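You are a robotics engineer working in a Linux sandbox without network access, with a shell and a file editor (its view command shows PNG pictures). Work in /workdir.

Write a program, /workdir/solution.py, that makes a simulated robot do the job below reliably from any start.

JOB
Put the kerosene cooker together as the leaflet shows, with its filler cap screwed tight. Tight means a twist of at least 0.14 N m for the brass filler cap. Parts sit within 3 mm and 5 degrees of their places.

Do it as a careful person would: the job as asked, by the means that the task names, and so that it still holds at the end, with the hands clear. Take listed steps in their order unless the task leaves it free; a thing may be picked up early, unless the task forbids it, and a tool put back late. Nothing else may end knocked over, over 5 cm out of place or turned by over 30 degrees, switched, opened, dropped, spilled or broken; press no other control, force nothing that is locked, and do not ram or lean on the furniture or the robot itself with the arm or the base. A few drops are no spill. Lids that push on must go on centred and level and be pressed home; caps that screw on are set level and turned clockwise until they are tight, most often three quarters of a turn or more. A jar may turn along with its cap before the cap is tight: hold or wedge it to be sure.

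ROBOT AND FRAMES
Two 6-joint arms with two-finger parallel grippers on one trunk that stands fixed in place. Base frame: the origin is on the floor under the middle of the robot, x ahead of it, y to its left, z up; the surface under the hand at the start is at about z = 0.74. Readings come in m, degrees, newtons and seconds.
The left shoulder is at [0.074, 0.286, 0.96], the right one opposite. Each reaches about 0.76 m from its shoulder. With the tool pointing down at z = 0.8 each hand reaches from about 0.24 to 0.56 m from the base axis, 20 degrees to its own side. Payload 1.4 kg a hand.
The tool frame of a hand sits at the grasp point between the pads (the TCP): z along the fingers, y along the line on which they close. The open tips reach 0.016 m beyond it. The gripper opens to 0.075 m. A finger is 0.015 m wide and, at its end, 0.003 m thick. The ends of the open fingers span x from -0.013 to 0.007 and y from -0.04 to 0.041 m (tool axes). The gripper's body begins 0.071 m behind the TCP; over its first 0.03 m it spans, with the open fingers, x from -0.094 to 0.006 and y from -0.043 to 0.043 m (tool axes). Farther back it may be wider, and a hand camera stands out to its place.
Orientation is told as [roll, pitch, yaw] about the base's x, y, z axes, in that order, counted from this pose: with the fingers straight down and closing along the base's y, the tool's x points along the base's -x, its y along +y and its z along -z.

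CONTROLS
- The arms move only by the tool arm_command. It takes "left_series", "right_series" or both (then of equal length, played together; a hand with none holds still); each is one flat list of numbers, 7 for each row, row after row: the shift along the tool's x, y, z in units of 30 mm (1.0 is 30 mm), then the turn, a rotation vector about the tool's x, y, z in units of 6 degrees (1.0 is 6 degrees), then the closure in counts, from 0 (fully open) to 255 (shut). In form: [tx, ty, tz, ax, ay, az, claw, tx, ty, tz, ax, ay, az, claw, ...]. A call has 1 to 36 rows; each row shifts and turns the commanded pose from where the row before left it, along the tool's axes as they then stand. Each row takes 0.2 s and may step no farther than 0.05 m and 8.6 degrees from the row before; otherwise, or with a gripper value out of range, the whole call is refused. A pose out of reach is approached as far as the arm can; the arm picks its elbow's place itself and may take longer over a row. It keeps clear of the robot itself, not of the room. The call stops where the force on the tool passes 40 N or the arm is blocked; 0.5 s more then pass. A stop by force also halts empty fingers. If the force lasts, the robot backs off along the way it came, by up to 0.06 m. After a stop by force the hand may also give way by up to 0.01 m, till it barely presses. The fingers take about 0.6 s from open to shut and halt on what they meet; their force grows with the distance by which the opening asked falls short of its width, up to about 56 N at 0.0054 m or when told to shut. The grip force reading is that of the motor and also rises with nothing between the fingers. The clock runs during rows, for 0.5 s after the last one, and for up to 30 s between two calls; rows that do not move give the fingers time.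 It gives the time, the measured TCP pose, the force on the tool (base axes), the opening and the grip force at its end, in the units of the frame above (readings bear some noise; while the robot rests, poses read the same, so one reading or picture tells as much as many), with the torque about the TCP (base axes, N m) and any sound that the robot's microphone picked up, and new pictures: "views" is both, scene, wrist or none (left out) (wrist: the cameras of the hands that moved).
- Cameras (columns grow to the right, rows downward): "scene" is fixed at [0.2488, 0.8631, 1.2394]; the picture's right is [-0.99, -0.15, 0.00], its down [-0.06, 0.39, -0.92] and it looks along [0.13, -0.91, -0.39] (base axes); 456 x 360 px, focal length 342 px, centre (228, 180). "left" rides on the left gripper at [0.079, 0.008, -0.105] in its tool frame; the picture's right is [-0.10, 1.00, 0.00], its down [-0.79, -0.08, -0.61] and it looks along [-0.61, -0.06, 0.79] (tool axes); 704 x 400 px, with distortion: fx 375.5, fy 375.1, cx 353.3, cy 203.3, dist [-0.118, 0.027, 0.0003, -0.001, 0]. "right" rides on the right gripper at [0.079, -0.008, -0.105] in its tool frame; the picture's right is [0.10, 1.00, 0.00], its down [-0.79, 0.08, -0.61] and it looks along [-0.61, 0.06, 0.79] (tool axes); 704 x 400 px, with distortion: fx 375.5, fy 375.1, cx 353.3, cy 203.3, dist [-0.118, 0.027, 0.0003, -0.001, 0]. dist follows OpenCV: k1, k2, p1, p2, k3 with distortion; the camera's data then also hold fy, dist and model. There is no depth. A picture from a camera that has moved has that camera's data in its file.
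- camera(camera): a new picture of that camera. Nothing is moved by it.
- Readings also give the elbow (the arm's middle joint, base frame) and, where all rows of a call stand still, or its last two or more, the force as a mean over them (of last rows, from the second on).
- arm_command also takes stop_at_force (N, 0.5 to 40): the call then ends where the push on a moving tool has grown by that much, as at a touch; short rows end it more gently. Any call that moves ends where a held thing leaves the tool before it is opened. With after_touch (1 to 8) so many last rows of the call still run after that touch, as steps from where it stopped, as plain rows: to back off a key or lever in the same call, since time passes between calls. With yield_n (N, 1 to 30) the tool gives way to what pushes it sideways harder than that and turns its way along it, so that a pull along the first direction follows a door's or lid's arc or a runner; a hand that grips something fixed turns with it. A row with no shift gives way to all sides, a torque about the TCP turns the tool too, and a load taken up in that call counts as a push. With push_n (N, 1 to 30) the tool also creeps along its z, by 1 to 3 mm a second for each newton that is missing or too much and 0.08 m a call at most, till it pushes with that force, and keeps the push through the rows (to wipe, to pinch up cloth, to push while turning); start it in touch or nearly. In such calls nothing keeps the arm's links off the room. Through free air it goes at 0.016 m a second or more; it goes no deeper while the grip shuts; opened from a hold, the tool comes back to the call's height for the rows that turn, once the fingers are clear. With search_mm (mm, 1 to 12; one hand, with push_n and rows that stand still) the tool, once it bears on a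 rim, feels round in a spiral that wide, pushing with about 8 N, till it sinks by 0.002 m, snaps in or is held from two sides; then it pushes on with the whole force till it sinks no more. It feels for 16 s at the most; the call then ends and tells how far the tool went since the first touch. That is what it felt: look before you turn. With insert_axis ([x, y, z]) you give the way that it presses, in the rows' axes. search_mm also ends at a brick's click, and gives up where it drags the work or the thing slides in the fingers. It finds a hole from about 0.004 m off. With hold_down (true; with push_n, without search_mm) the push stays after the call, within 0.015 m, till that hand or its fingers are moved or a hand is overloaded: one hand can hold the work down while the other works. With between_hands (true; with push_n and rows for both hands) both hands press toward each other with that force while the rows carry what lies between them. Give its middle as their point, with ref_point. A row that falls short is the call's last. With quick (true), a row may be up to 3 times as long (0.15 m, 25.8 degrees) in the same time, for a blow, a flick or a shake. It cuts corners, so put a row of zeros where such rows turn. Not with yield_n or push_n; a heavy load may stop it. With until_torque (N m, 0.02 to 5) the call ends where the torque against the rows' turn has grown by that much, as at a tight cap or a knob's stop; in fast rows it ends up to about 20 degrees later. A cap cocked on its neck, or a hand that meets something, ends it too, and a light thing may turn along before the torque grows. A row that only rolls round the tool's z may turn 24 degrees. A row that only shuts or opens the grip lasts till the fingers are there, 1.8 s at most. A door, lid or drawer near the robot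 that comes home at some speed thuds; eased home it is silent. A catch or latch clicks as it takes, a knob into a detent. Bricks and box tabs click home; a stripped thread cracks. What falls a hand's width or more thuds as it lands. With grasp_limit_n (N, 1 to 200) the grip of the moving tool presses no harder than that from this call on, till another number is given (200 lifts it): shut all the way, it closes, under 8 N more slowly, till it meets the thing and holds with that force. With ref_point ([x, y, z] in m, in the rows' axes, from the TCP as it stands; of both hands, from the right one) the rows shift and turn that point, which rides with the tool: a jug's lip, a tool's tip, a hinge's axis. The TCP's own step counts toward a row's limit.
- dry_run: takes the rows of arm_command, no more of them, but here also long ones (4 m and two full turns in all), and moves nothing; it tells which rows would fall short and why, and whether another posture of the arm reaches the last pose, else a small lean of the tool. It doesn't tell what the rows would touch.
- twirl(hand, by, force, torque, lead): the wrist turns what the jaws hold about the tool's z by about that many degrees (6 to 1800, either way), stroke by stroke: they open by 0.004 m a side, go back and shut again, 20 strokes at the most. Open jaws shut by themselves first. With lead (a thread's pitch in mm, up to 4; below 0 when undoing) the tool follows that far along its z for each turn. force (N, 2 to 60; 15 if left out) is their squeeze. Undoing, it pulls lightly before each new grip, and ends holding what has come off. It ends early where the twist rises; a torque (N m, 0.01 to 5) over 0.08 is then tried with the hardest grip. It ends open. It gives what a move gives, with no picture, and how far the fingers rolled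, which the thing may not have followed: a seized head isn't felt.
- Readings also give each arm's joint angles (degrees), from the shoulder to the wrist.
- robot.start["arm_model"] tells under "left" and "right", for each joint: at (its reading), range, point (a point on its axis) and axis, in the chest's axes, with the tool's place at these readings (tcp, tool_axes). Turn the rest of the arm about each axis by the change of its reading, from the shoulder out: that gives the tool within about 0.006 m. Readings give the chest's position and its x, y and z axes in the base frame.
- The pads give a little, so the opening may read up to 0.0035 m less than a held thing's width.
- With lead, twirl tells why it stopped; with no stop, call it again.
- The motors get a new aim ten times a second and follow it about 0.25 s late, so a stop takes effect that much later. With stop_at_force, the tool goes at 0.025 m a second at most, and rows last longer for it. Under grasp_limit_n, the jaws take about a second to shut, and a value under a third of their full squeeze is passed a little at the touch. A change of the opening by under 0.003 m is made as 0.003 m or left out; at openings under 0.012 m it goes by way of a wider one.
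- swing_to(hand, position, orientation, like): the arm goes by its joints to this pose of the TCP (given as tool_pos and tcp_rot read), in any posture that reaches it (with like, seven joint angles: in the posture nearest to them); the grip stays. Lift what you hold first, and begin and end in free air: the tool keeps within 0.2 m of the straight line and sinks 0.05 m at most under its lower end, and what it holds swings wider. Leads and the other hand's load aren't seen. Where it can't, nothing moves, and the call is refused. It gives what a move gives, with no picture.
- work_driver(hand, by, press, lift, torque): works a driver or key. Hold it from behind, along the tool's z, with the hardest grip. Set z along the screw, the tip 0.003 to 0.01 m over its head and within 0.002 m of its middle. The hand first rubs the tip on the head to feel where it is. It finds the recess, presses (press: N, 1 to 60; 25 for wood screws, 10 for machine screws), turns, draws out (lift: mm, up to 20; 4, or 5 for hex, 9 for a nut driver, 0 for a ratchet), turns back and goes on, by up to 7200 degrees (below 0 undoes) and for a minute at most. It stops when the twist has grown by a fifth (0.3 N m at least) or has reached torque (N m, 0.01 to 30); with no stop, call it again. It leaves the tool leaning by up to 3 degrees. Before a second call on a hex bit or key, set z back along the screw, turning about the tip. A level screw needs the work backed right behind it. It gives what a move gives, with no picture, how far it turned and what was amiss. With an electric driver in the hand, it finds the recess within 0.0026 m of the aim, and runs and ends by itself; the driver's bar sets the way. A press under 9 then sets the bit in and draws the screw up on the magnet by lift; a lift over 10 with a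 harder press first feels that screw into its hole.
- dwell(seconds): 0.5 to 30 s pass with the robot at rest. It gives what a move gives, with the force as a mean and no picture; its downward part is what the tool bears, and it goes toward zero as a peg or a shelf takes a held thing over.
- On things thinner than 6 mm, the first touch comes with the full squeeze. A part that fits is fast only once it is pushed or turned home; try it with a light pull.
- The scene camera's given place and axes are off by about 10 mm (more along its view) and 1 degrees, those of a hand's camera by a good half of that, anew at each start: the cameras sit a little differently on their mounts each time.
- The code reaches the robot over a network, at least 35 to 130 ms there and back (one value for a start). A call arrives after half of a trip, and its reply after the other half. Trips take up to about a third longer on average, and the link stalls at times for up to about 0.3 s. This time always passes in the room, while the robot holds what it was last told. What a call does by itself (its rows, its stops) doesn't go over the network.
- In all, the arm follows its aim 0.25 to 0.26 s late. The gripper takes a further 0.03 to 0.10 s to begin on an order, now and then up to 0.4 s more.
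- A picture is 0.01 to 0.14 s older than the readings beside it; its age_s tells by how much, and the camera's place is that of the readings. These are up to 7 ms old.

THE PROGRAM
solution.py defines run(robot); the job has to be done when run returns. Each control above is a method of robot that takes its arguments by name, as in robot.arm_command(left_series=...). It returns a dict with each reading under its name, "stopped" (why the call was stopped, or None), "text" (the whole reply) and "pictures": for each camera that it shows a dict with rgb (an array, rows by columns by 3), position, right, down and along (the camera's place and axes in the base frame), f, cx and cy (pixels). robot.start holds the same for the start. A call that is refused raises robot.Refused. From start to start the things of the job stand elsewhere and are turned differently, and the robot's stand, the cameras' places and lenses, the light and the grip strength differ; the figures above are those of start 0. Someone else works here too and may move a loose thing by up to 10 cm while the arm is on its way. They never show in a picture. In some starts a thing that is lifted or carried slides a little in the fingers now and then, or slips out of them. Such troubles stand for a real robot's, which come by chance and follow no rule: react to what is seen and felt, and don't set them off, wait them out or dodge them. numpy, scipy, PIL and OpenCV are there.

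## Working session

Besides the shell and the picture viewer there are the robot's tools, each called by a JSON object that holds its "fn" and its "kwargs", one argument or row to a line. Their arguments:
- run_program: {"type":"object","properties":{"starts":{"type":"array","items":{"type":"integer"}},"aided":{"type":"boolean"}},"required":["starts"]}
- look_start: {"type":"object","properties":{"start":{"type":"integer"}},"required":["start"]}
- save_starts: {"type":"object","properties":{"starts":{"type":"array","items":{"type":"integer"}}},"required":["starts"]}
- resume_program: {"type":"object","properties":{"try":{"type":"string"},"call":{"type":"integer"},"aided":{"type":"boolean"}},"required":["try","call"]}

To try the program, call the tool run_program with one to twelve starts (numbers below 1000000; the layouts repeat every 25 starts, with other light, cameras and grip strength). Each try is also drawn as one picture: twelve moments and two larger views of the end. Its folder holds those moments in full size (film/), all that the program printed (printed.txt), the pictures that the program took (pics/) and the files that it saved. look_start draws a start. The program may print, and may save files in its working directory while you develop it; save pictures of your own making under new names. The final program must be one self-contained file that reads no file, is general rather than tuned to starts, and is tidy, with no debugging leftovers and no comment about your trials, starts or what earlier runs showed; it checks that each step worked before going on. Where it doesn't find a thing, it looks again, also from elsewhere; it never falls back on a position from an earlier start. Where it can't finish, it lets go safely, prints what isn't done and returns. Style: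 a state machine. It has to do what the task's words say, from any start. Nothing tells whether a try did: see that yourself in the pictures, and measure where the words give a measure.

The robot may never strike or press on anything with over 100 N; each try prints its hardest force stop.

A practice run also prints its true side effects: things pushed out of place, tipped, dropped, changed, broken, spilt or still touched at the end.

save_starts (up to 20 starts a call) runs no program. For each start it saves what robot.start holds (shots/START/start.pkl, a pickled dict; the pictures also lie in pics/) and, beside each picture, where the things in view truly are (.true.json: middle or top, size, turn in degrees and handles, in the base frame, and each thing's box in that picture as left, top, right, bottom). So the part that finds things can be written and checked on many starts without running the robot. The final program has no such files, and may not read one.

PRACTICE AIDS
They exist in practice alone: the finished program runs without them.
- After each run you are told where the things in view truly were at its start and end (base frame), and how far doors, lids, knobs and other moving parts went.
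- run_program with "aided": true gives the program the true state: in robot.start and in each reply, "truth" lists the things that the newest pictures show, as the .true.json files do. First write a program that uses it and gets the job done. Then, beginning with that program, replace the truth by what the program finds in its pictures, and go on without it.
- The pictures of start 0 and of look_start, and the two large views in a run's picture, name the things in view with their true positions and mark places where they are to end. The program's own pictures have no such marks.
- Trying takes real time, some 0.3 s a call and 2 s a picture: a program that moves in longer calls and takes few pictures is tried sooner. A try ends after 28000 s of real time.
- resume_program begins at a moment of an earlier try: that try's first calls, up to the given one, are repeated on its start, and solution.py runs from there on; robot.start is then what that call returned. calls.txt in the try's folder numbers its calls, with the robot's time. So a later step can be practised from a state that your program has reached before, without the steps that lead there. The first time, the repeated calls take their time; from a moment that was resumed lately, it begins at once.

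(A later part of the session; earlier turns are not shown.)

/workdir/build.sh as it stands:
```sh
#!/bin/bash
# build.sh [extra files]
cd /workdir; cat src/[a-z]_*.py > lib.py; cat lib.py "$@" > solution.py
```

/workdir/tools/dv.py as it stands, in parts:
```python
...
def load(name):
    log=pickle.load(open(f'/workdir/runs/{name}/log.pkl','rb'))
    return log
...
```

```bash
cd /workdir; cat src/f_plan.py
```

```text
# ---------------------------------------------------------------- choosing views and grasps

PITCHES = np.array([-10, 0, 10, 20, 28, 36, 44, 52, 60]) * DEG
STEEP_PITCHES = np.array([-70, -60, -52, -44, -36, -20, 70, 80]) * DEG
ANY_WAY = np.arange(24) * 15 * DEG
FOUR_WAYS = np.arange(4) * 90 * DEG


class Hold:
    """How a kind of part is pinched and let down (mm from its foot, N, degrees).

    radius, bearing: where round its axis; tip: how low the fingers reach; thick: what lies between
    them; opening: the opening to come and go with; clear: how far over its seat it is free of other
    parts; lead: how far it goes down into its seat; tilts: how it can rest on a table.
    """

    def __init__(self, radius, tip, thick, opening, clear, lead, weight, tilts, bearing=0):
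        self.radius, self.tip, self.thick = radius * MM, tip * MM, thick * MM
        self.opening, self.clear, self.lead = opening * MM, clear * MM, lead * MM
        self.weight, self.tilts, self.bearing = weight, np.array(tilts) * DEG, bearing * DEG
        self.ways = FOUR_WAYS if bearing else ANY_WAY

    def grasp(self, pitch, hand=1, depth=np.inf):
        """The tool's pose in the part's frame. The fingers pass its axis by less than a depth."""
        rot, ahead = leaning(hand * np.pi / 2, pitch), hand * np.sign(pitch)
        below = max(8.5 * (np.cos(pitch) + np.sin(pitch)), 5.4 * np.cos(pitch) - 5.1 * np.sin(pitch))
        past = (ahead * (FINGER_PIECES[0][:5] - PAD) @ rot[1]).max()
        pads = pose(rot, (self.radius, -ahead * max(past - depth, 0), self.tip + below * MM))
        return spin(self.bearing) @ pads @ pose(at=-PAD * (pitch != 0, 1, 1))

    def grasps(self, pitches, depth=np.inf):
        hands = (1, -1) if self.radius else (1,)
        return [self.grasp(pitch, hand, depth) for pitch in pitches for hand in hands]


HOLDS = {
    "cap": Hold(0, 3.5, 27, 44, 6, 6, 0.3, (0, 180, 90)),
    "burner": Hold(0, 56, 13.4, 32, 10, 10, 2.5, (0, 74, 144)),
    "inner sleeve": Hold(0, 62.5, 13.4, 32, 35, 9, 1, (0, 87)),
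    "outer sleeve": Hold(37.2, 62, 2, 15, 79, 8, 0.7, (0, 90)),
    "jacket": Hold(48.4, 76, 2, 15, 79, 8, 1.6, (0, 90)),
    "leg": Hold(0, 101, 12.6, 28, 14, 14, 0.4, (90, 50)),
    "support": Hold(73.3, 2.5, 27.4, 42, 14, 14, 2.6, (0, 180), 45),
}


def strain(joints):
    """A cost for postures with a stretched elbow, a crooked wrist or a joint near its end."""
    q = np.moveaxis(joints / DEG, -1, 0)
    spare = np.minimum(joints - JOINT_LOW, JOINT_HIGH - joints) / DEG
    return ((np.maximum(60 - q[2], 0) / 22) ** 2 + ((q[4] - 90) / 45) ** 2 + (q[5] / 90) ** 2
            + np.sum((np.maximum(14 - spare, 0) / 8) ** 2, -1))


def posture_costs(room, tools, heights, outward=UP, slack=0):
    """Cost of moving straight out from each of some tool poses, and back; inf if that can't be.

    slack: from 0 to 1, how much of the safety margins may be used up.
    """
    stack = np.array([pose(at=height * outward) @ tools for height in heights])
    joints = room.world.joints_for(room.side, stack)
    costs = np.full(len(tools), np.inf)
    fine = in_reach(room.side, joints, 2 * DEG * (1 - slack)).all(0)
    if fine.any():
        joints = joints[:, fine]
        gaps = room.clearance(joints.reshape(-1, 6)).reshape(len(heights), -1)
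        tight = (np.maximum(1 - gaps / (6 * MM), 0) ** 2).mean(0) + np.maximum(1 - gaps[-1] / 0.015, 0) / 3
        costs[fine] = np.where(gaps.min(0) > (0.3 - 2 * slack) * MM, strain(joints).max(0) + 6 * tight, np.inf)
    return costs


def way_in(thing, frames, grasp):
    """The direction from which the fingers come to a part, and from how far."""
    if tilt_of(frames).max() < 45 * DEG:
        return frames[..., :3, 2], thing.shape.overlap(grasp)
    return -(frames @ grasp)[..., :3, 2], 0.025


def reach_costs(room, thing, frames, grasp):
    """The cost of having the fingers at a loose part, for each of some poses of it."""
    outward, depth = way_in(thing, frames, grasp)
    return posture_costs(room, frames @ grasp, (0, 0.012, depth + 0.015), outward)


def best_seating(room, thing, seat, grasp, slack=0):
    """The cheapest turn of a part about its axis on its seat: (cost, pose)."""
    hold = HOLDS[thing.kind]
    frames, top = seat @ spin(hold.ways), max(hold.clear, thing.shape.overlap(grasp)) + 0.015
    costs = posture_costs(room, frames @ grasp, (0, 0.012, top))
    if slack and not np.isfinite(costs.min()):
        costs = posture_costs(room, frames @ grasp, (0, 0.012, hold.clear + 0.008), slack=slack)
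    return costs.min(), frames[costs.argmin()]


def takings(world, thing, frame):
    """The grasps by which a part at a pose can be taken: (cost, side, turned pose, grasp)."""
    hold, upright = HOLDS[thing.kind], tilt_of(frame) < 45 * DEG
    grasps = hold.grasps(PITCHES)
    if not upright:
        grasps = hold.grasps(np.r_[PITCHES, STEEP_PITCHES], thing.shape.radius - MM)
        frame = frame @ spin(-np.arctan2(frame[2, 0], frame[2, 1]) * thing.shape.round)
    if thing.kind == "cap" and not upright:
        grasps += [thing.shape.flipped(np.eye(4)) @ grasp for grasp in grasps]
    if thing.kind == "leg":
        grasps += [shift(z=0.011) @ grasp for grasp in grasps]
    alike = [frame, thing.shape.flipped(frame)] if thing.kind == "leg" and not upright else [frame]
    for side in SIDES:
        room = Room(world, side, hold.opening, skip=[thing], alone=True)
        room.things.append((thing.shape, inverse(frame), 0))
        for grasp, either in itertools.product(grasps, alike):
            frames = either @ spin(hold.ways)
            costs = reach_costs(room, thing, frames, grasp)
            if np.isfinite(costs.min()):
                yield costs.min(), side, frames[costs.argmin()], grasp


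def plan_seating(world, thing, frame, seat):
    """The best grasp to take a part straight to its seat, as in takings, or None."""
    rooms = {side: Room(world, side, HOLDS[thing.kind].opening, skip=[thing], alone=True) for side in SIDES}
    liked = (0 if thing.kind == "cap" else 20) * DEG
    deepest = thing.shape.height - HOLDS[thing.kind].tip - 5 * MM
    plans = [(cost + best_seating(rooms[side], thing, seat, grasp)[0]
              + ((np.arcsin(grasp[2, 0]) - liked) / (30 * DEG)) ** 2
              + 2 * (thing.shape.overlap(grasp) < deepest), side, turned, grasp)
             for cost, side, turned, grasp in takings(world, thing, frame) if grasp[2, 2] < 0]
    return min((plan for plan in plans if np.isfinite(plan[0])), key=lambda plan: plan[0], default=None)


def free_places(world, thing, side, grasp):
    """Poses on the bare board at which a hand can set a part down, standing or lying: (cost, pose)."""
    hold, shape, relief = HOLDS[thing.kind], thing.shape, Relief(world, [thing])
    spots = grid((0.26, -0.42), (0.5, 0.42), 0.04)
    near = spots[:, None] + grid((-1, -1), (1.01, 1.01), 0.1) * (shape.reach + 0.03)
    spots = spots[(abs(relief.at(near) - BOARD_TOP) < MM).all(1)]
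    spots = spots[np.argsort(length(spots - SHOULDER[side][:2] * (1, 0.5) - (0.3, 0)))[:8]]
    room = Room(world, side, hold.opening, skip=[thing], alone=True)
    tilts = (0, 9, -9) + (90, -90, 100, -100) * (thing.kind in ("cap", "leg", "outer sleeve", "jacket"))
    for tilt in tilts if len(spots) else ():
        lying = abs(tilt) > 45
        lean = pose(turn((1, 0, 0), tilt * DEG)) @ spin(-np.arctan2(grasp[1, 1], grasp[0, 1]))
        frames = pose(at=np.c_[spots, np.zeros(len(spots))]) @ spin(ANY_WAY)[:, None] @ lean
        frames = shift(z=MM) @ relief.lower(shape, frames.reshape(-1, 4, 4))
        costs = reach_costs(room, thing, frames, grasp) + (tilt % 90 > 0) + 4 * (lying != (thing.kind == "leg"))
        for sector in np.array_split(np.arange(len(frames)), 12 if lying else 1):
            best = sector[costs[sector].argmin()]
            if np.isfinite(costs[best]):
                yield costs[best], frames[best]


def onward_cost(world, thing, place, seat):
    """The cost of taking a part to its seat after it has come to rest at a place."""
    stands = tilt_of(place) < 45 * DEG and thing.kind != "leg"
    axis = UP if stands else unit(place[:3, 2] * (1, 1, 0) + 1e-6)
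    rested = pose(swing(place[:3, 2], axis) @ place[:3, :3], place[:3, 3])
    plan = plan_seating(world, thing, Relief(world, [thing]).lower(thing.shape, rested), seat)
    return plan[0] if plan else np.inf


def best_stopover(world, thing, seat, options):
    """Of options that begin with a cost and end with a place, one from which a part gets to its seat."""
    options = sorted(options, key=lambda option: option[0])[:100]
    totals = ((option[0] + onward_cost(world, thing, option[-1], seat), option) for option in options)
    good = list(itertools.islice((pair for pair in totals if np.isfinite(pair[0])), 8))
    return min(good, key=lambda pair: pair[0], default=(0, None))[1]


def plan_detour(world, thing, seat):
    """A grasp and a place to set a part down first, so that it can then go to its seat."""
    option = best_stopover(world, thing, seat, [
        (cost + more, side, turned, grasp, place)
        for cost, side, turned, grasp in takings(world, thing, world.frame_of(thing))
        for more, place in free_places(world, thing, side, grasp)])
    if option is None:
        raise Trouble(f"no grasp takes the {thing.kind} to its place")
    return option


def plan_strokes(world, cap, seat):
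    """The arm and grasp to screw the cap with, the bearing at which strokes begin, and their length."""
    hold, plans = HOLDS["cap"], []
    for side, pitch in itertools.product(SIDES, np.array([0, 8, 16]) * DEG):
        room, grasp = Room(world, side, hold.opening, skip=[cap], alone=True), hold.grasp(pitch)
        costs = posture_costs(room, seat @ spin(-ANY_WAY) @ grasp, (0, 0.012, 0.035))
        for count in range(4, 11):
            worst = np.max([np.roll(costs, -k) for k in range(count + 1)], 0)
            plans.append((worst.min() + 10 / count + 5 * pitch, side, grasp, -ANY_WAY[worst.argmin()],
                          ANY_WAY[count]))
    cost, *plan = min(plans, key=lambda plan: plan[0])
    if not np.isfinite(cost):
        raise Trouble("no hand can turn the cap")
    return plan


def viewpoint(world, side, marks, distance, elevation=45 * DEG, facing=None, across=(), spent=(),
              ignore=(), swept=()):
    """Joint readings from which a camera sees marks well.

    facing: the side to see them from; across: bearings not to look along; spent: places of the camera
    to keep away from; ignore: things that do not count as being in the way; swept: readings that the
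    other arm will pass.
    """
    chance, count, middle = world.chance, 5000, marks.mean(0)
    bearing, rise = chance.uniform(-np.pi, np.pi, count), chance.uniform(8 * DEG, 80 * DEG, count)
    far = distance * np.exp(chance.uniform(-0.25, 0.7, count))
    ray = np.c_[np.cos(rise) * np.cos(bearing), np.cos(rise) * np.sin(bearing), -np.sin(rise)]
    rot = (turn(UP, bearing) @ turn((0, -1, 0), np.pi / 2 - rise) @ turn(UP, chance.normal(0, 0.35, count))
           @ turn((1, 0, 0), chance.normal(0, 0.3, count)) @ turn((0, 1, 0), chance.uniform(0.35, 0.7, count))
           @ DOWN)
    eyes = middle - far[:, None] * ray
    joints = world.joints_for(side, pose(rot, eyes - rot @ world.eye(side)[:3, 3]))
    cost = (3 * np.log(far / distance) ** 2 + ((rise - elevation) / 0.6) ** 2 + 0.25 * strain(joints)
            + 0.7 * length((joints - world.joints[side]) * JOINT_COST)
            + sum(2.5 * np.cos(bearing - other) ** 2 for other in across)
            + sum(4 * np.exp(-(angle_between(-ray, eye - middle) / 0.45) ** 2) for eye in spent))
    cost += 0 if facing is None else (angle_between(-ray, facing) / 0.45) ** 2
    fine = in_reach(side, joints, 3 * DEG)
    joints, cost = joints[fine], cost[fine]
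    cameras, sight = world.camera(side, joints), Sight(world.lens[side])
    world.cover_hand(sight, side, inverse(world.eye(side)), 8)
    seen = sight.shows(carry(inverse(cameras), marks), 15)
    room = Room(world, side)
    other = room.other
    room.other = np.vstack([other] + [arm_balls(world, other_side(side), passed) for passed in swept])
    order = np.argsort(cost - 8 * seen.mean(1))
    order = list(itertools.islice((k for k in order if room.clearance(joints[[k]]) > 0.022), 130))
    if not order:
        raise Trouble(f"no place for the {side} camera")
    screens = [(thing.shape, inverse(world.frame_of(thing))) for thing in world.known()
               if thing not in ignore and thing.parent != side]
    for k in order:
        eye = cameras[k, :3, 3]
        for shape, back in screens:
            seen[k] &= ~shape.hides(carry(back, marks), carry(back, eye))
        way, balls = unit(marks - eye), other[:, :3] - eye
        nearest = np.clip(way @ balls.T, 0, length(marks - eye)[:, None] - 0.03)
        seen[k] &= (length(nearest[..., None] * way[:, None] - balls) > other[:, 3]).all(1)
    return joints[min(order, key=lambda k: cost[k] - 8 * seen[k].mean())]
```

```bash
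cd /workdir; cp -r src bak/src6; ./build.sh tools/hook.py; python3 -c "import solution; print('ok')"; cat tools/hook.py
```

```text
ok


# ======== development harness
import pickle, time as _time, traceback
np.set_printoptions(precision=1,suppress=True,linewidth=200)
_print=print;_F=[]
def dprint(*a,**k):
    if not _F: _F.append(open('dev.txt','w'))
    _print(*a,file=_F[0],flush=True)
PICS=[];TRUTH={};_U=spread(1,1,1,1,1,1);NOTES=[]
def kind_of(name):
    for k in('inner sleeve','outer sleeve','tank','burner','jacket','leg','support','cap','board'):
        if k in name: return k
def tframe(t):
    k=kind_of(t['name']);return k,pose(turn(UP,t['yaw']*DEG),[*t['centre'][:2],.752 if k=='board' else t['foot_top_z'][0]])
class Spy:
    def __init__(s,r): s.r=r;s.start=r.start;s.n=0;s.truth=r.start.get('truth');s.last=r.start;s.pic=None;s.Refused=r.Refused
    def __getattr__(s,name):
        def call(**k):
            r=getattr(s.r,name)(**k);s.n+=1
            if name=='camera': s.truth=r.get('truth');s.pic=r['pictures'][k['camera']]
            elif 'clock' in r:
                s.last=r
                if r.get('stopped'): dprint('  STOP',s.n,r['stopped']);NOTES.append('STOP%d'%s.n)
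                snd=[l for l in r['text'].split('\n') if 'sound' in l.lower() or 'heard' in l.lower()]
                if snd: dprint('  SOUND',s.n,snd);NOTES.append('SND%d'%s.n)
            return r
        return call
def terr(c,thing):
    """estimate less truth, both relative to the tank"""
    w=c.world;T=[t for t in SPY.truth or [] if kind_of(t['name'])==thing.kind]
    for t in SPY.truth or []:
        if kind_of(t['name'])=='tank': TRUTH['tank']=tframe(t)[1]
    if not T or c.tank.base is None or 'tank' not in TRUTH: return ''
    if thing.base is None: return f"{thing.kind} lost: "+str([(t['centre'],t['tilt']) for t in T])
    F=inverse(w.frame_of(c.tank))@w.frame_of(thing);m=carry(F,(0,0,thing.shape.height/2))
    t=min(T,key=lambda t:length(carry(inverse(TRUTH['tank']),t['centre'])-m));tm=carry(inverse(TRUTH['tank']),t['centre'])
    return f"| true {tm*1e3} tilt {t['tilt']} yaw {t['yaw']} err {(m-tm)*1e3} est tilt {angle_between(F[:3,2],UP)/DEG:.1f}"
def dump(w): return (w.state.copy(),w.cover.astype(np.float32),[(t.kind,t.base,t.parent if not isinstance(t.parent,Thing) else w.things.index(t.parent)) for t in w.things])
_snap=Crew.snap
def snap(c,side,focus=None):
    w=c.world;pre=dump(w)
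    view=_snap(c,side,focus);pic=dict(SPY.pic);pic['rgb']=cv2.imencode('.png',pic['rgb'])[1]
    pic['rgb']=np.frombuffer(pic['rgb'].tobytes(),np.uint8)
    PICS.append(dict(side=side,pic=pic,truth=SPY.truth,joints=dict(w.joints),width=dict(w.width),pre=pre,call=SPY.n,cam=w.camera(side),frames=[(t.kind,w.frame_of(t)) for t in w.known()],focus=focus and w.things.index(focus),scores={w.things.index(t):s for t,s in view.scores.items()}))
    o=''
    if c.part.base is not None and c.tank.base is not None and length(np.array(c.offset(c.step)[:2]))<.12: a,h,k=c.offset(c.step);o=f'off {a*1e3:.1f} {h*1e3:.1f} {k/DEG:.1f}'
    dprint(f'  p{len(PICS)-1} c{SPY.n} {side[0]} w{w.width[side]*1e3:.1f}',' '.join('%s%.0f'%(t.kind[:3].upper() if t is c.part else t.kind[:1],100*s) for t,s in view.scores.items()),o,terr(c,c.part))
    return view
Crew.snap=snap
def _wrap(name):
    f=getattr(Job,name)
    def g(c,*a,**k):
        dprint(f'{name} [{c.part.kind}] c{SPY.n} t{SPY.last["clock"]:.0f} cpu{_time.process_time():.0f} {c.arm.side} q{c.arm.joints/DEG}',*[x.kind for x in a if isinstance(x,Thing)])
        try: return f(c,*a,**k)
        except Trouble as e:
            if not getattr(e,'told',0): e.told=1;dprint('  TROUBLE',e);NOTES.append(f'c{SPY.n}:{str(e)[4:28]}')
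            raise
    setattr(Job,name,g)
for _n in 'survey seek approach pick put_aside carry_over align lower release check take_cap inspect recover finish'.split(): _wrap(_n)
_ps=plan_strokes
def plan_strokes(*a):
    r=_ps(*a);dprint('  strokes',r[0],'pitch %.0f first %.0f span %.0f'%(np.arccos(-r[1][2,2])/DEG,r[2]/DEG,r[3]/DEG));return r
_sweep=Arm.sweep
def sweep(a,tools,push=0.):
    _sweep(a,tools,push)
_fh=Search.find_held
def fh(s,t):
    F=s.world.frame_of(t);r=_fh(s,t)
    if r is not None: d=twist_of(inverse(F)@r);dprint('  HELD moved',d[:3]*1e3,d[3:]/DEG);NOTES.append('H%d'%SPY.n)
    return r
Search.find_held=fh
_un=View.unevenness
def un(v,p):
    r=_un(v,p);dprint('   uneven',r);return r
View.unevenness=un
_behind=Arm.behind
def behind(a):
    r=_behind(a)
    if r>4*DEG: dprint('  BEHIND',SPY.n,a.side,'aim',a.aim/DEG,'at',a.joints/DEG,'tcp',a.tool[:3,3]*1e3,'F',a.reply[a.side+'_contact_force'],a.reply['text'][:200].replace(chr(10),' '));NOTES.append('BH%d'%SPY.n)
    return r
Arm.behind=behind
_stroke=Job.stroke
def stroke(c,sq,*a):
    r=_stroke(c,sq,*a);dprint(f'   stroke c{SPY.n} sq{sq}',r);return r
Job.stroke=stroke
def run(robot):
    global SPY
    SPY=Spy(robot);c=Job(SPY)
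    try: globals().get('experiment',Job.run)(c)
    except Exception: dprint(traceback.format_exc());_print(traceback.format_exc()[-400:])
    finally:
        _print(f'c{SPY.n} p{len(PICS)} t{SPY.last["clock"]:.0f} cpu{_time.process_time():.0f}',NOTES)
        pickle.dump(dict(start=dict(robot.start),pics=PICS),open('log.pkl','wb'))
```

{"fn": "run_program", "kwargs": {
  "starts": [12,26,29,32,36,44],
  "aided": true
}}

```text
start 12: the program ran to its end; ended at 1575 s after 617 calls; force stops 0; side effects: none; picture: runs/025_start12/film.png
truly, at the start (base frame, m): teal kerosene tank middle [0.444, -0.104, 0.787], turned -89.0 degrees; wick burner middle [0.264, 0.014, 0.791], turned 150.0 degrees; capped inner sleeve middle [0.299, 0.188, 0.791], turned 156.0 degrees; pierced outer sleeve middle [0.528, 0.252, 0.789], turned 127.0 degrees; red heat jacket middle [0.474, 0.096, 0.797], turned -1.0 degrees; cooker leg middle [0.302, -0.451, 0.827], turned -89.0 degrees; cooker leg middle [0.372, -0.45, 0.827], turned -89.0 degrees; cooker leg middle [0.442, -0.449, 0.827], turned -89.0 degrees; cooker leg middle [0.512, -0.449, 0.827], turned -89.0 degrees; black pan support middle [0.48, -0.335, 0.765], turned -5.0 degrees; brass filler cap middle [0.251, -0.158, 0.762], turned -40.0 degrees; cream work board middle [0.404, -0.105, 0.754], turned -89.0 degrees
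truly, at the end (base frame, m): teal kerosene tank middle [0.443, -0.104, 0.787], turned -90.0 degrees; wick burner middle [0.444, -0.104, 0.846], turned 102.0 degrees; pierced outer sleeve middle [0.445, -0.104, 0.888], turned 78.0 degrees; red heat jacket middle [0.444, -0.104, 0.896], turned -13.0 degrees; cooker leg middle [0.388, -0.159, 0.882], turned -11.0 degrees; cooker leg middle [0.498, -0.048, 0.882], turned -33.0 degrees; cooker leg middle [0.388, -0.048, 0.882], turned -11.0 degrees; cooker leg middle [0.498, -0.158, 0.882], turned -34.0 degrees; black pan support middle [0.443, -0.101, 0.954], turned 0.0 degrees; brass filler cap middle [0.367, -0.104, 0.822], turned -78.0 degrees; cream work board middle [0.404, -0.105, 0.754], turned -89.0 degrees
The cooker is assembled, its cap tight.
c617 p178 t1575 cpu209 []

start 26: the program ran to its end; ended at 1893 s after 741 calls; force stops 0; side effects: none; picture: runs/025_start26/film.png
truly, at the start (base frame, m): teal kerosene tank middle [0.519, -0.013, 0.787], turned -91.0 degrees; wick burner middle [0.392, 0.23, 0.791], turned 109.0 degrees; capped inner sleeve middle [0.339, 0.355, 0.791], turned 19.0 degrees; pierced outer sleeve middle [0.538, 0.363, 0.789], turned -173.0 degrees; red heat jacket middle [0.533, 0.209, 0.797], turned -90.0 degrees; cooker leg middle [0.339, -0.32, 0.827], turned -90.0 degrees; cooker leg middle [0.409, -0.32, 0.827], turned -90.0 degrees; cooker leg middle [0.479, -0.321, 0.827], turned -90.0 degrees; cooker leg middle [0.549, -0.321, 0.827], turned -90.0 degrees; black pan support middle [0.571, -0.22, 0.765], turned 87.0 degrees; brass filler cap middle [0.498, -0.443, 0.75], turned -146.0 degrees; cream work board middle [0.446, 0.024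, 0.754], turned -90.0 degrees
truly, at the end (base frame, m): teal kerosene tank middle [0.519, -0.013, 0.787], turned -92.0 degrees; wick burner middle [0.518, -0.013, 0.846], turned 82.0 degrees; capped inner sleeve middle [0.518, -0.012, 0.89], turned -44.0 degrees; pierced outer sleeve middle [0.518, -0.012, 0.888], turned 154.0 degrees; red heat jacket middle [0.519, -0.012, 0.896], turned -121.0 degrees; cooker leg middle [0.576, 0.04, 0.882], turned -80.0 degrees; cooker leg middle [0.467, 0.043, 0.882], turned -47.0 degrees; cooker leg middle [0.574, -0.07, 0.882], turned -47.0 degrees; cooker leg middle [0.464, -0.067, 0.882], turned -58.0 degrees; black pan support middle [0.521, -0.013, 0.954], turned 88.0 degrees; brass filler cap middle [0.443, -0.011, 0.822], turned -179.0 degrees
The cooker is assembled, its cap tight.
c741 p219 t1893 cpu257 ["c58:cap's ends are not to be"]

start 29: the program ran to its end; ended at 1639 s after 644 calls; force stops 0; side effects: none; picture: runs/025_start29/film.png
truly, at the start (base frame, m): teal kerosene tank middle [0.443, 0.087, 0.787], turned -91.0 degrees; wick burner middle [0.389, 0.275, 0.791], turned -111.0 degrees; capped inner sleeve middle [0.288, 0.475, 0.791], turned -108.0 degrees; pierced outer sleeve middle [0.479, 0.421, 0.789], turned -168.0 degrees; red heat jacket middle [0.528, 0.291, 0.797], turned -88.0 degrees; cooker leg middle [0.291, -0.255, 0.827], turned -91.0 degrees; cooker leg middle [0.361, -0.256, 0.827], turned -91.0 degrees; cooker leg middle [0.431, -0.258, 0.827], turned -91.0 degrees; cooker leg middle [0.501, -0.259, 0.827], turned -91.0 degrees; black pan support middle [0.495, -0.11, 0.765], turned 86.0 degrees; cream work board middle [0.403, 0.088, 0.754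], turned -91.0 degrees
truly, at the end (base frame, m): teal kerosene tank middle [0.443, 0.088, 0.787], turned -92.0 degrees; wick burner middle [0.443, 0.088, 0.846], turned -137.0 degrees; capped inner sleeve middle [0.442, 0.088, 0.89], turned 165.0 degrees; pierced outer sleeve middle [0.443, 0.089, 0.888], turned 152.0 degrees; red heat jacket middle [0.442, 0.088, 0.896], turned -124.0 degrees; cooker leg middle [0.5, 0.141, 0.882], turned -81.0 degrees; cooker leg middle [0.389, 0.145, 0.882], turned -58.0 degrees; cooker leg middle [0.496, 0.031, 0.882], turned -47.0 degrees; cooker leg middle [0.386, 0.035, 0.882], turned -46.0 degrees; black pan support middle [0.442, 0.089, 0.955], turned 88.0 degrees; brass filler cap middle [0.367, 0.091, 0.822], turned -148.0 degrees
The cooker is assembled, its cap tight.
c644 p184 t1639 cpu237 ['BH611']

start 32: the program ran to its end; ended at 1905 s after 735 calls; force stops 0; side effects: none; picture: runs/025_start32/film.png
truly, at the start (base frame, m): teal kerosene tank middle [0.49, 0.117, 0.787], turned -90.0 degrees; wick burner middle [0.322, 0.318, 0.791], turned 82.0 degrees; capped inner sleeve middle [0.286, 0.427, 0.791], turned -16.0 degrees; pierced outer sleeve middle [0.571, 0.434, 0.789], turned -172.0 degrees; red heat jacket middle [0.568, 0.303, 0.797], turned 114.0 degrees; cooker leg middle [0.348, -0.229, 0.827], turned -90.0 degrees; cooker leg middle [0.418, -0.228, 0.827], turned -90.0 degrees; cooker leg middle [0.488, -0.228, 0.827], turned -90.0 degrees; cooker leg middle [0.558, -0.227, 0.827], turned -90.0 degrees; black pan support middle [0.625, -0.079, 0.765], turned 12.0 degrees; brass filler cap middle [0.401, -0.183, 0.762], turned 123.0 degrees; cream work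 board middle [0.45, 0.117, 0.754], turned -90.0 degrees
truly, at the end (base frame, m): teal kerosene tank middle [0.49, 0.118, 0.787], turned -90.0 degrees; wick burner middle [0.49, 0.117, 0.846], turned 40.0 degrees; capped inner sleeve middle [0.489, 0.118, 0.89], turned -70.0 degrees; pierced outer sleeve middle [0.49, 0.118, 0.888], turned 156.0 degrees; red heat jacket middle [0.489, 0.117, 0.896], turned 94.0 degrees; cooker leg middle [0.545, 0.172, 0.882], turned -57.0 degrees; cooker leg middle [0.435, 0.173, 0.882], turned -57.0 degrees; cooker leg middle [0.544, 0.062, 0.882], turned -79.0 degrees; cooker leg middle [0.434, 0.063, 0.882], turned -56.0 degrees; black pan support middle [0.489, 0.117, 0.954], turned 0.0 degrees; brass filler cap middle [0.414, 0.118, 0.822], turned 158.0 degrees
The cooker is assembled, its cap tight.
c735 p222 t1905 cpu278 ['STOP301', 'c301:inner sleeve slipped out', 'H376', 'BH674']

start 36: the program ran to its end; ended at 1911 s after 755 calls; force stops 0; side effects: none; picture: runs/025_start36/film.png
truly, at the start (base frame, m): teal kerosene tank middle [0.442, -0.088, 0.787], turned -91.0 degrees; wick burner middle [0.261, 0.016, 0.791], turned 42.0 degrees; capped inner sleeve middle [0.331, 0.278, 0.791], turned 92.0 degrees; pierced outer sleeve middle [0.534, 0.255, 0.789], turned 135.0 degrees; red heat jacket middle [0.476, 0.109, 0.797], turned -69.0 degrees; cooker leg middle [0.294, -0.431, 0.827], turned -91.0 degrees; cooker leg middle [0.364, -0.432, 0.827], turned -91.0 degrees; cooker leg middle [0.434, -0.433, 0.827], turned -91.0 degrees; cooker leg middle [0.504, -0.433, 0.827], turned -91.0 degrees; black pan support middle [0.528, -0.324, 0.765], turned 92.0 degrees; brass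 filler cap middle [0.231, -0.503, 0.762], turned -2.0 degrees; cream work board middle [0.402, -0.087, 0.754], turned -91.0 degrees
truly, at the end (base frame, m): teal kerosene tank middle [0.442, -0.088, 0.787], turned -91.0 degrees; wick burner middle [0.441, -0.087, 0.846], turned 4.0 degrees; pierced outer sleeve middle [0.442, -0.087, 0.888], turned 107.0 degrees; red heat jacket middle [0.443, -0.087, 0.896], turned -51.0 degrees; cooker leg middle [0.388, -0.032, 0.882], turned -12.0 degrees; cooker leg middle [0.387, -0.142, 0.882], turned -34.0 degrees; cooker leg middle [0.497, -0.142, 0.882], turned -46.0 degrees; cooker leg middle [0.498, -0.032, 0.882], turned -56.0 degrees; black pan support middle [0.443, -0.087, 0.954], turned -180.0 degrees; brass filler cap middle [0.366, -0.087, 0.822], turned 111.0 degrees; cream work board middle [0.402, -0.087, 0.754], turned -91.0 degrees
The cooker is assembled, its cap tight.
c755 p229 t1910 cpu304 ['c702:support is not where it ']

start 44: the program ran to its end; ended at 1930 s after 777 calls; force stops 0; side effects: none; picture: runs/025_start44/film.png
truly, at the start (base frame, m): teal kerosene tank middle [0.489, 0.08, 0.787], turned -90.0 degrees; wick burner middle [0.333, 0.334, 0.791], turned -166.0 degrees; capped inner sleeve middle [0.338, 0.093, 0.791], turned -37.0 degrees; pierced outer sleeve middle [0.526, 0.405, 0.789], turned -162.0 degrees; red heat jacket middle [0.533, 0.265, 0.797], turned -90.0 degrees; cooker leg middle [0.346, -0.266, 0.827], turned -90.0 degrees; cooker leg middle [0.416, -0.266, 0.827], turned -90.0 degrees; cooker leg middle [0.486, -0.265, 0.827], turned -90.0 degrees; cooker leg middle [0.556, -0.265, 0.827], turned -90.0 degrees; black pan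 support middle [0.624, -0.13, 0.765], turned -180.0 degrees; brass filler cap middle [0.558, -0.319, 0.762], turned -127.0 degrees; cream work board middle [0.449, 0.079, 0.754], turned -90.0 degrees
truly, at the end (base frame, m): teal kerosene tank middle [0.489, 0.08, 0.787], turned -90.0 degrees; wick burner middle [0.49, 0.079, 0.846], turned 163.0 degrees; pierced outer sleeve middle [0.49, 0.08, 0.888], turned 174.0 degrees; red heat jacket middle [0.489, 0.08, 0.896], turned -110.0 degrees; cooker leg middle [0.545, 0.135, 0.882], turned -78.0 degrees; cooker leg middle [0.435, 0.025, 0.882], turned -45.0 degrees; cooker leg middle [0.435, 0.135, 0.882], turned -45.0 degrees; cooker leg middle [0.545, 0.025, 0.882], turned -79.0 degrees; black pan support middle [0.491, 0.08, 0.954], turned -179.0 degrees; brass filler cap middle [0.413, 0.08, 0.822], turned -170.0 degrees
The cooker is assembled, its cap tight.
c777 p235 t1930 cpu294 ['H527', 'BH735']
```

```bash
cd /workdir; for s in 12 26 29 32 36 44; do echo "== $s"; grep -cE '^lower' runs/025_start$s/dev.txt; grep -E '^(lower|recover|seek|put_aside)|TROUBLE|BEHIND|HELD|STOP|SOUND' runs/025_start$s/dev.txt | cut -c1-60 | awk '{printf "%s %s %s; ", $1,$2,$3} END{print ""}'; done
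```

```text
== 12
10
seek [cap] c40; lower [cap] c78; lower [burner] c204; lower [inner sleeve]; lower [outer sleeve]; lower [jacket] c354; lower [leg] c409; lower [leg] c470; lower [leg] c504; lower [leg] c545; lower [support] c598; 
== 26
11
seek [cap] c40; TROUBLE the cap's; recover [cap] c58; seek [cap] c58; put_aside [cap] c85; seek [cap] c96; lower [cap] c139; lower [burner] c274; lower [inner sleeve]; lower [outer sleeve]; lower [jacket] c424; lower [leg] c478; lower [leg] c538; lower [leg] c565; lower [leg] c614; lower [leg] c664; lower [support] c718; 
== 29
10
seek [cap] c41; lower [cap] c92; lower [burner] c233; lower [inner sleeve]; lower [outer sleeve]; lower [jacket] c368; lower [leg] c418; lower [leg] c504; lower [leg] c548; lower [leg] c584; BEHIND 611 left; lower [support] c625; 
== 32
12
seek [cap] c40; seek [cap] c43; lower [cap] c83; lower [burner] c254; lower [burner] c276; STOP 301 stopped; TROUBLE the inner; recover [inner sleeve]; seek [inner sleeve]; lower [inner sleeve]; HELD moved [-0.1; lower [outer sleeve]; lower [jacket] c434; lower [leg] c490; lower [leg] c542; lower [leg] c587; lower [leg] c645; BEHIND 674 right; lower [support] c690; lower [support] c716; 
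== 36
14
seek [cap] c40; lower [cap] c87; lower [burner] c243; lower [inner sleeve]; lower [inner sleeve]; lower [outer sleeve]; lower [outer sleeve]; lower [jacket] c434; lower [jacket] c451; lower [leg] c502; lower [leg] c527; lower [leg] c585; lower [leg] c635; lower [leg] c682; TROUBLE the support; recover [support] c702; seek [support] c702; lower [support] c736; 
== 44
13
seek [cap] c40; seek [cap] c43; lower [cap] c95; lower [burner] c255; lower [inner sleeve]; lower [outer sleeve]; lower [outer sleeve]; lower [jacket] c433; lower [leg] c497; lower [leg] c518; HELD moved [-1.6; lower [leg] c546; lower [leg] c599; lower [leg] c649; lower [leg] c707; BEHIND 735 right; lower [support] c758; 
```

View /workdir/runs/025_start12/film.png

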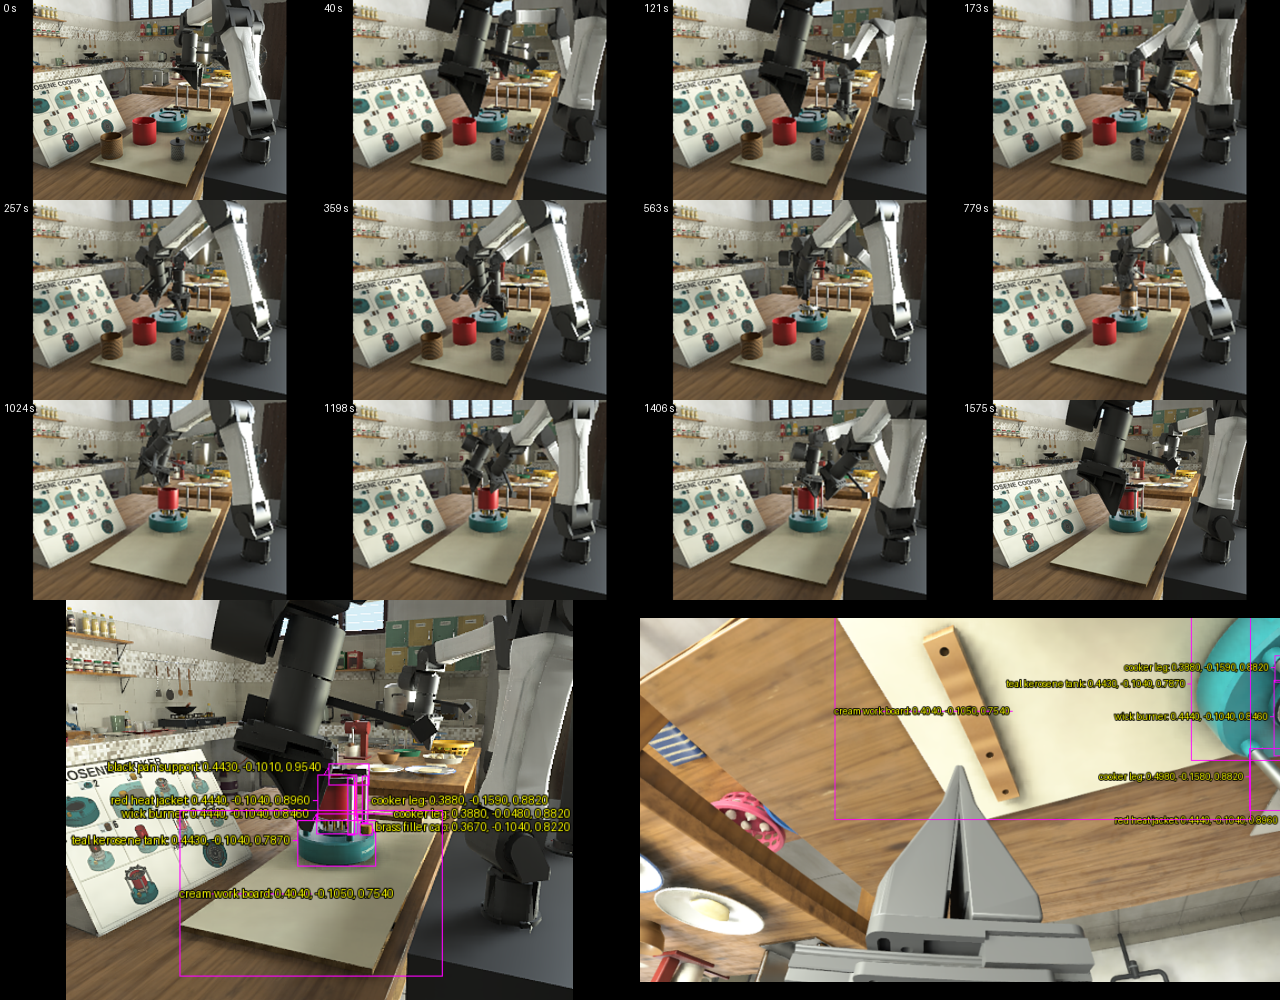

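```bash
cd /workdir; export OMP_NUM_THREADS=1; cat > tools/ends.py <<'E'
import pickle,sys,glob,numpy as np
np.set_printoptions(precision=1,suppress=True,linewidth=200)
for d in sorted(glob.glob('/workdir/runs/0[12]*')):
    if d.split('/')[-1]<sys.argv[1]: continue
    try: L=pickle.load(open(d+'/log.pkl','rb'))
    except Exception as e: continue
    T={}
    for p in L['pics'][-3:]:
        legs=[t for t in p['truth'] or [] if 'leg' in t['name']]
        for t in p['truth'] or []: T[t['name']]=t
        if len(legs)==4: T['legs']=legs
    if 'black pan support' not in T or 'teal kerosene tank' not in T: continue
    k=np.array(T['teal kerosene tank']['centre']);s=T['black pan support']
    o=(np.array(s['centre'])-k)*1e3
    if abs(o[2]-167)>3: continue
    print(d.split('/')[-1],'sup',o,'|%.1f|'%np.hypot(*o[:2]),'dyaw %.1f'%((s['yaw']-T['teal kerosene tank']['yaw']+45)%90-45),'tilt',s['tilt'],'legs mean',(np.mean([t['centre'] for t in T.get('legs',[])],0)-k)*1e3 if 'legs' in T else '',[t['tilt'] for t in T.get('legs',[])],
      ' '.join('%s%.1f'%(n.split()[1][:3],1e3*np.hypot(*(np.array(T[n]['centre'])-k)[:2])) for n in T if any(w in n for w in('burner','sleeve','jacket'))))
print(s)
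E
python3 tools/ends.py 015
```

```text
016_start5 sup [  2.   2. 167.] |2.8| dyaw 0.0 tilt 0 legs mean [ 0.5  1.5 95. ] [179, 178, 1, 1] bur1.0 inn2.2 out2.2 hea2.2
018_start11 sup [  2.  -1. 167.] |2.2| dyaw 0.0 tilt 0 legs mean [ 1.  -0.5 95. ] [1, 1, 1, 1] bur0.0 inn1.4 out1.4 hea1.4
018_start3 sup [  0.   2. 167.] |2.0| dyaw -1.0 tilt 0 legs mean [ 0.   1.2 95. ] [1, 1, 1, 1] bur1.0 inn1.0 out2.2 hea1.4
018_start4 sup [  0.  -1. 167.] |1.0| dyaw 0.0 tilt 0 legs mean [-0.3 -0.5 95. ] [0, 0, 0, 0] bur1.0 inn1.0 out0.0 hea1.4
018_start7 sup [  2.  -1. 167.] |2.2| dyaw 0.0 tilt 0 legs mean [ 1.  -0.8 95. ] [1, 1, 1, 1] bur0.0 inn1.0 out0.0 hea1.0
020_start17 sup [  0.   0. 167.] |0.0| dyaw -1.0 tilt 0 legs mean [-0.2  0.5 95. ] [1, 0, 0, 0] bur0.0 inn1.0 out0.0 hea1.4
021_start0 sup [  1.  -1. 167.] |1.4| dyaw -2.0 tilt 0 legs mean [ 0.  0. 95.] [2, 0, 1, 1] bur1.0 inn1.4 out1.4 hea1.0
021_start1 sup [  2.   2. 167.] |2.8| dyaw -1.0 tilt 0 legs mean [ 1.  1. 95.] [1, 1, 1, 2] bur1.4 inn1.0 out1.4 hea1.4
021_start10 sup [  1.   1. 167.] |1.4| dyaw 1.0 tilt 0 legs mean [ 0.7  0.5 95. ] [1, 1, 1, 1] bur1.0 inn1.0 out1.0 hea1.0
021_start14 sup [  1.  -1. 167.] |1.4| dyaw 1.0 tilt 0 legs mean [ 0.5 -0.5 95. ] [0, 0, 1, 0] bur1.0 inn0.0 out1.0 hea0.0
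021_start2 sup [  0.   1. 167.] |1.0| dyaw 0.0 tilt 0 legs mean [ 0.   0.5 95. ] [1, 1, 1, 1] bur1.0 inn1.4 out1.4 hea0.0
023_start11 sup [ -1.   0. 167.] |1.0| dyaw 1.0 tilt 0 legs mean [ 0.  -0.3 95. ] [1, 0, 1, 1] bur0.0 inn1.0 out0.0 hea1.0
023_start3 sup [ -2.   0. 167.] |2.0| dyaw -1.0 tilt 0 legs mean [-0.5 -0.3 95. ] [1, 1, 2, 1] bur1.0 inn1.0 out1.4 hea2.0
023_start4 sup [  0.   0. 167.] |0.0| dyaw -1.0 tilt 0 legs mean [-0.5  0.5 95. ] [1, 0, 0, 1] bur1.0 inn2.0 out1.4 hea1.0
023_start5 sup [  1.   1. 167.] |1.4| dyaw 1.0 tilt 0 legs mean [ 0.5  0.5 95. ] [1, 1, 1, 0] bur1.0 inn1.0 out1.4 hea0.0
023_start7 sup [ -2.   0. 168.] |2.0| dyaw -1.0 tilt 1 legs mean [-0.7 -0.5 95. ] [1, 1, 1, 1] bur0.0 inn1.0 out1.0 hea1.0
024_start16 sup [  0.  -1. 167.] |1.0| dyaw 0.0 tilt 0 legs mean [ 0.  -0.5 95. ] [1, 1, 1, 0] bur1.0 inn2.0 out1.0 hea2.0
024_start18 sup [  0.   0. 168.] |0.0| dyaw 0.0 tilt 0 legs mean [ 0.3 -0.2 95. ] [0, 0, 0, 0] bur1.0 inn1.4 out1.4 hea1.4
024_start28 sup [  0.   1. 167.] |1.0| dyaw -1.0 tilt 0 legs mean [-0.3  0.5 95. ] [0, 1, 1, 1] bur1.0 inn1.4 out1.4 hea1.4
024_start31 sup [  0.   0. 167.] |0.0| dyaw 2.0 tilt 0 legs mean [ 0.  0. 95.] [1, 0, 1, 1] bur1.0 inn1.4 out1.4 hea1.4
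024_start34 sup [  1.   0. 167.] |1.0| dyaw 0.0 tilt 0 legs mean [ 0.3  0.  95. ] [1, 1, 0, 1] bur1.0 inn1.4 out1.4 hea2.2
025_start12 sup [  0.   3. 167.] |3.0| dyaw 0.0 tilt 0 legs mean [ 0.   0.7 95. ] [1, 2, 1, 1] bur1.0 inn1.4 out2.0 hea1.0
025_start26 sup [  2.   0. 167.] |2.0| dyaw 0.0 tilt 0 legs mean [ 1.2 -0.5 95. ] [1, 1, 1, 1] bur1.0 inn1.4 out1.4 hea1.0
025_start29 sup [ -1.   1. 168.] |1.4| dyaw 0.0 tilt 0 legs mean [-0.3  0.  95. ] [1, 1, 0, 1] bur0.0 inn1.0 out1.0 hea1.0
025_start32 sup [ -1.  -1. 167.] |1.4| dyaw 0.0 tilt 0 legs mean [-0.5 -0.5 95. ] [0, 0, 1, 1] bur1.0 inn1.0 out0.0 hea1.4
025_start36 sup [  1.   1. 167.] |1.4| dyaw 1.0 tilt 0 legs mean [ 0.5  1.  95. ] [0, 1, 1, 1] bur1.4 inn2.2 out1.0 hea1.4
025_start44 sup [  2.   0. 167.] |2.0| dyaw 1.0 tilt 0 legs mean [ 1.  0. 95.] [1, 1, 0, 2] bur1.4 inn1.0 out1.0 hea0.0
{'name': 'black pan support', 'centre': [0.491, 0.08, 0.954], 'size': [0.152, 0.152, 0.026], 'yaw': -179.0, 'tilt': 0, 'foot_top_z': [0.941, 0.967]}
```

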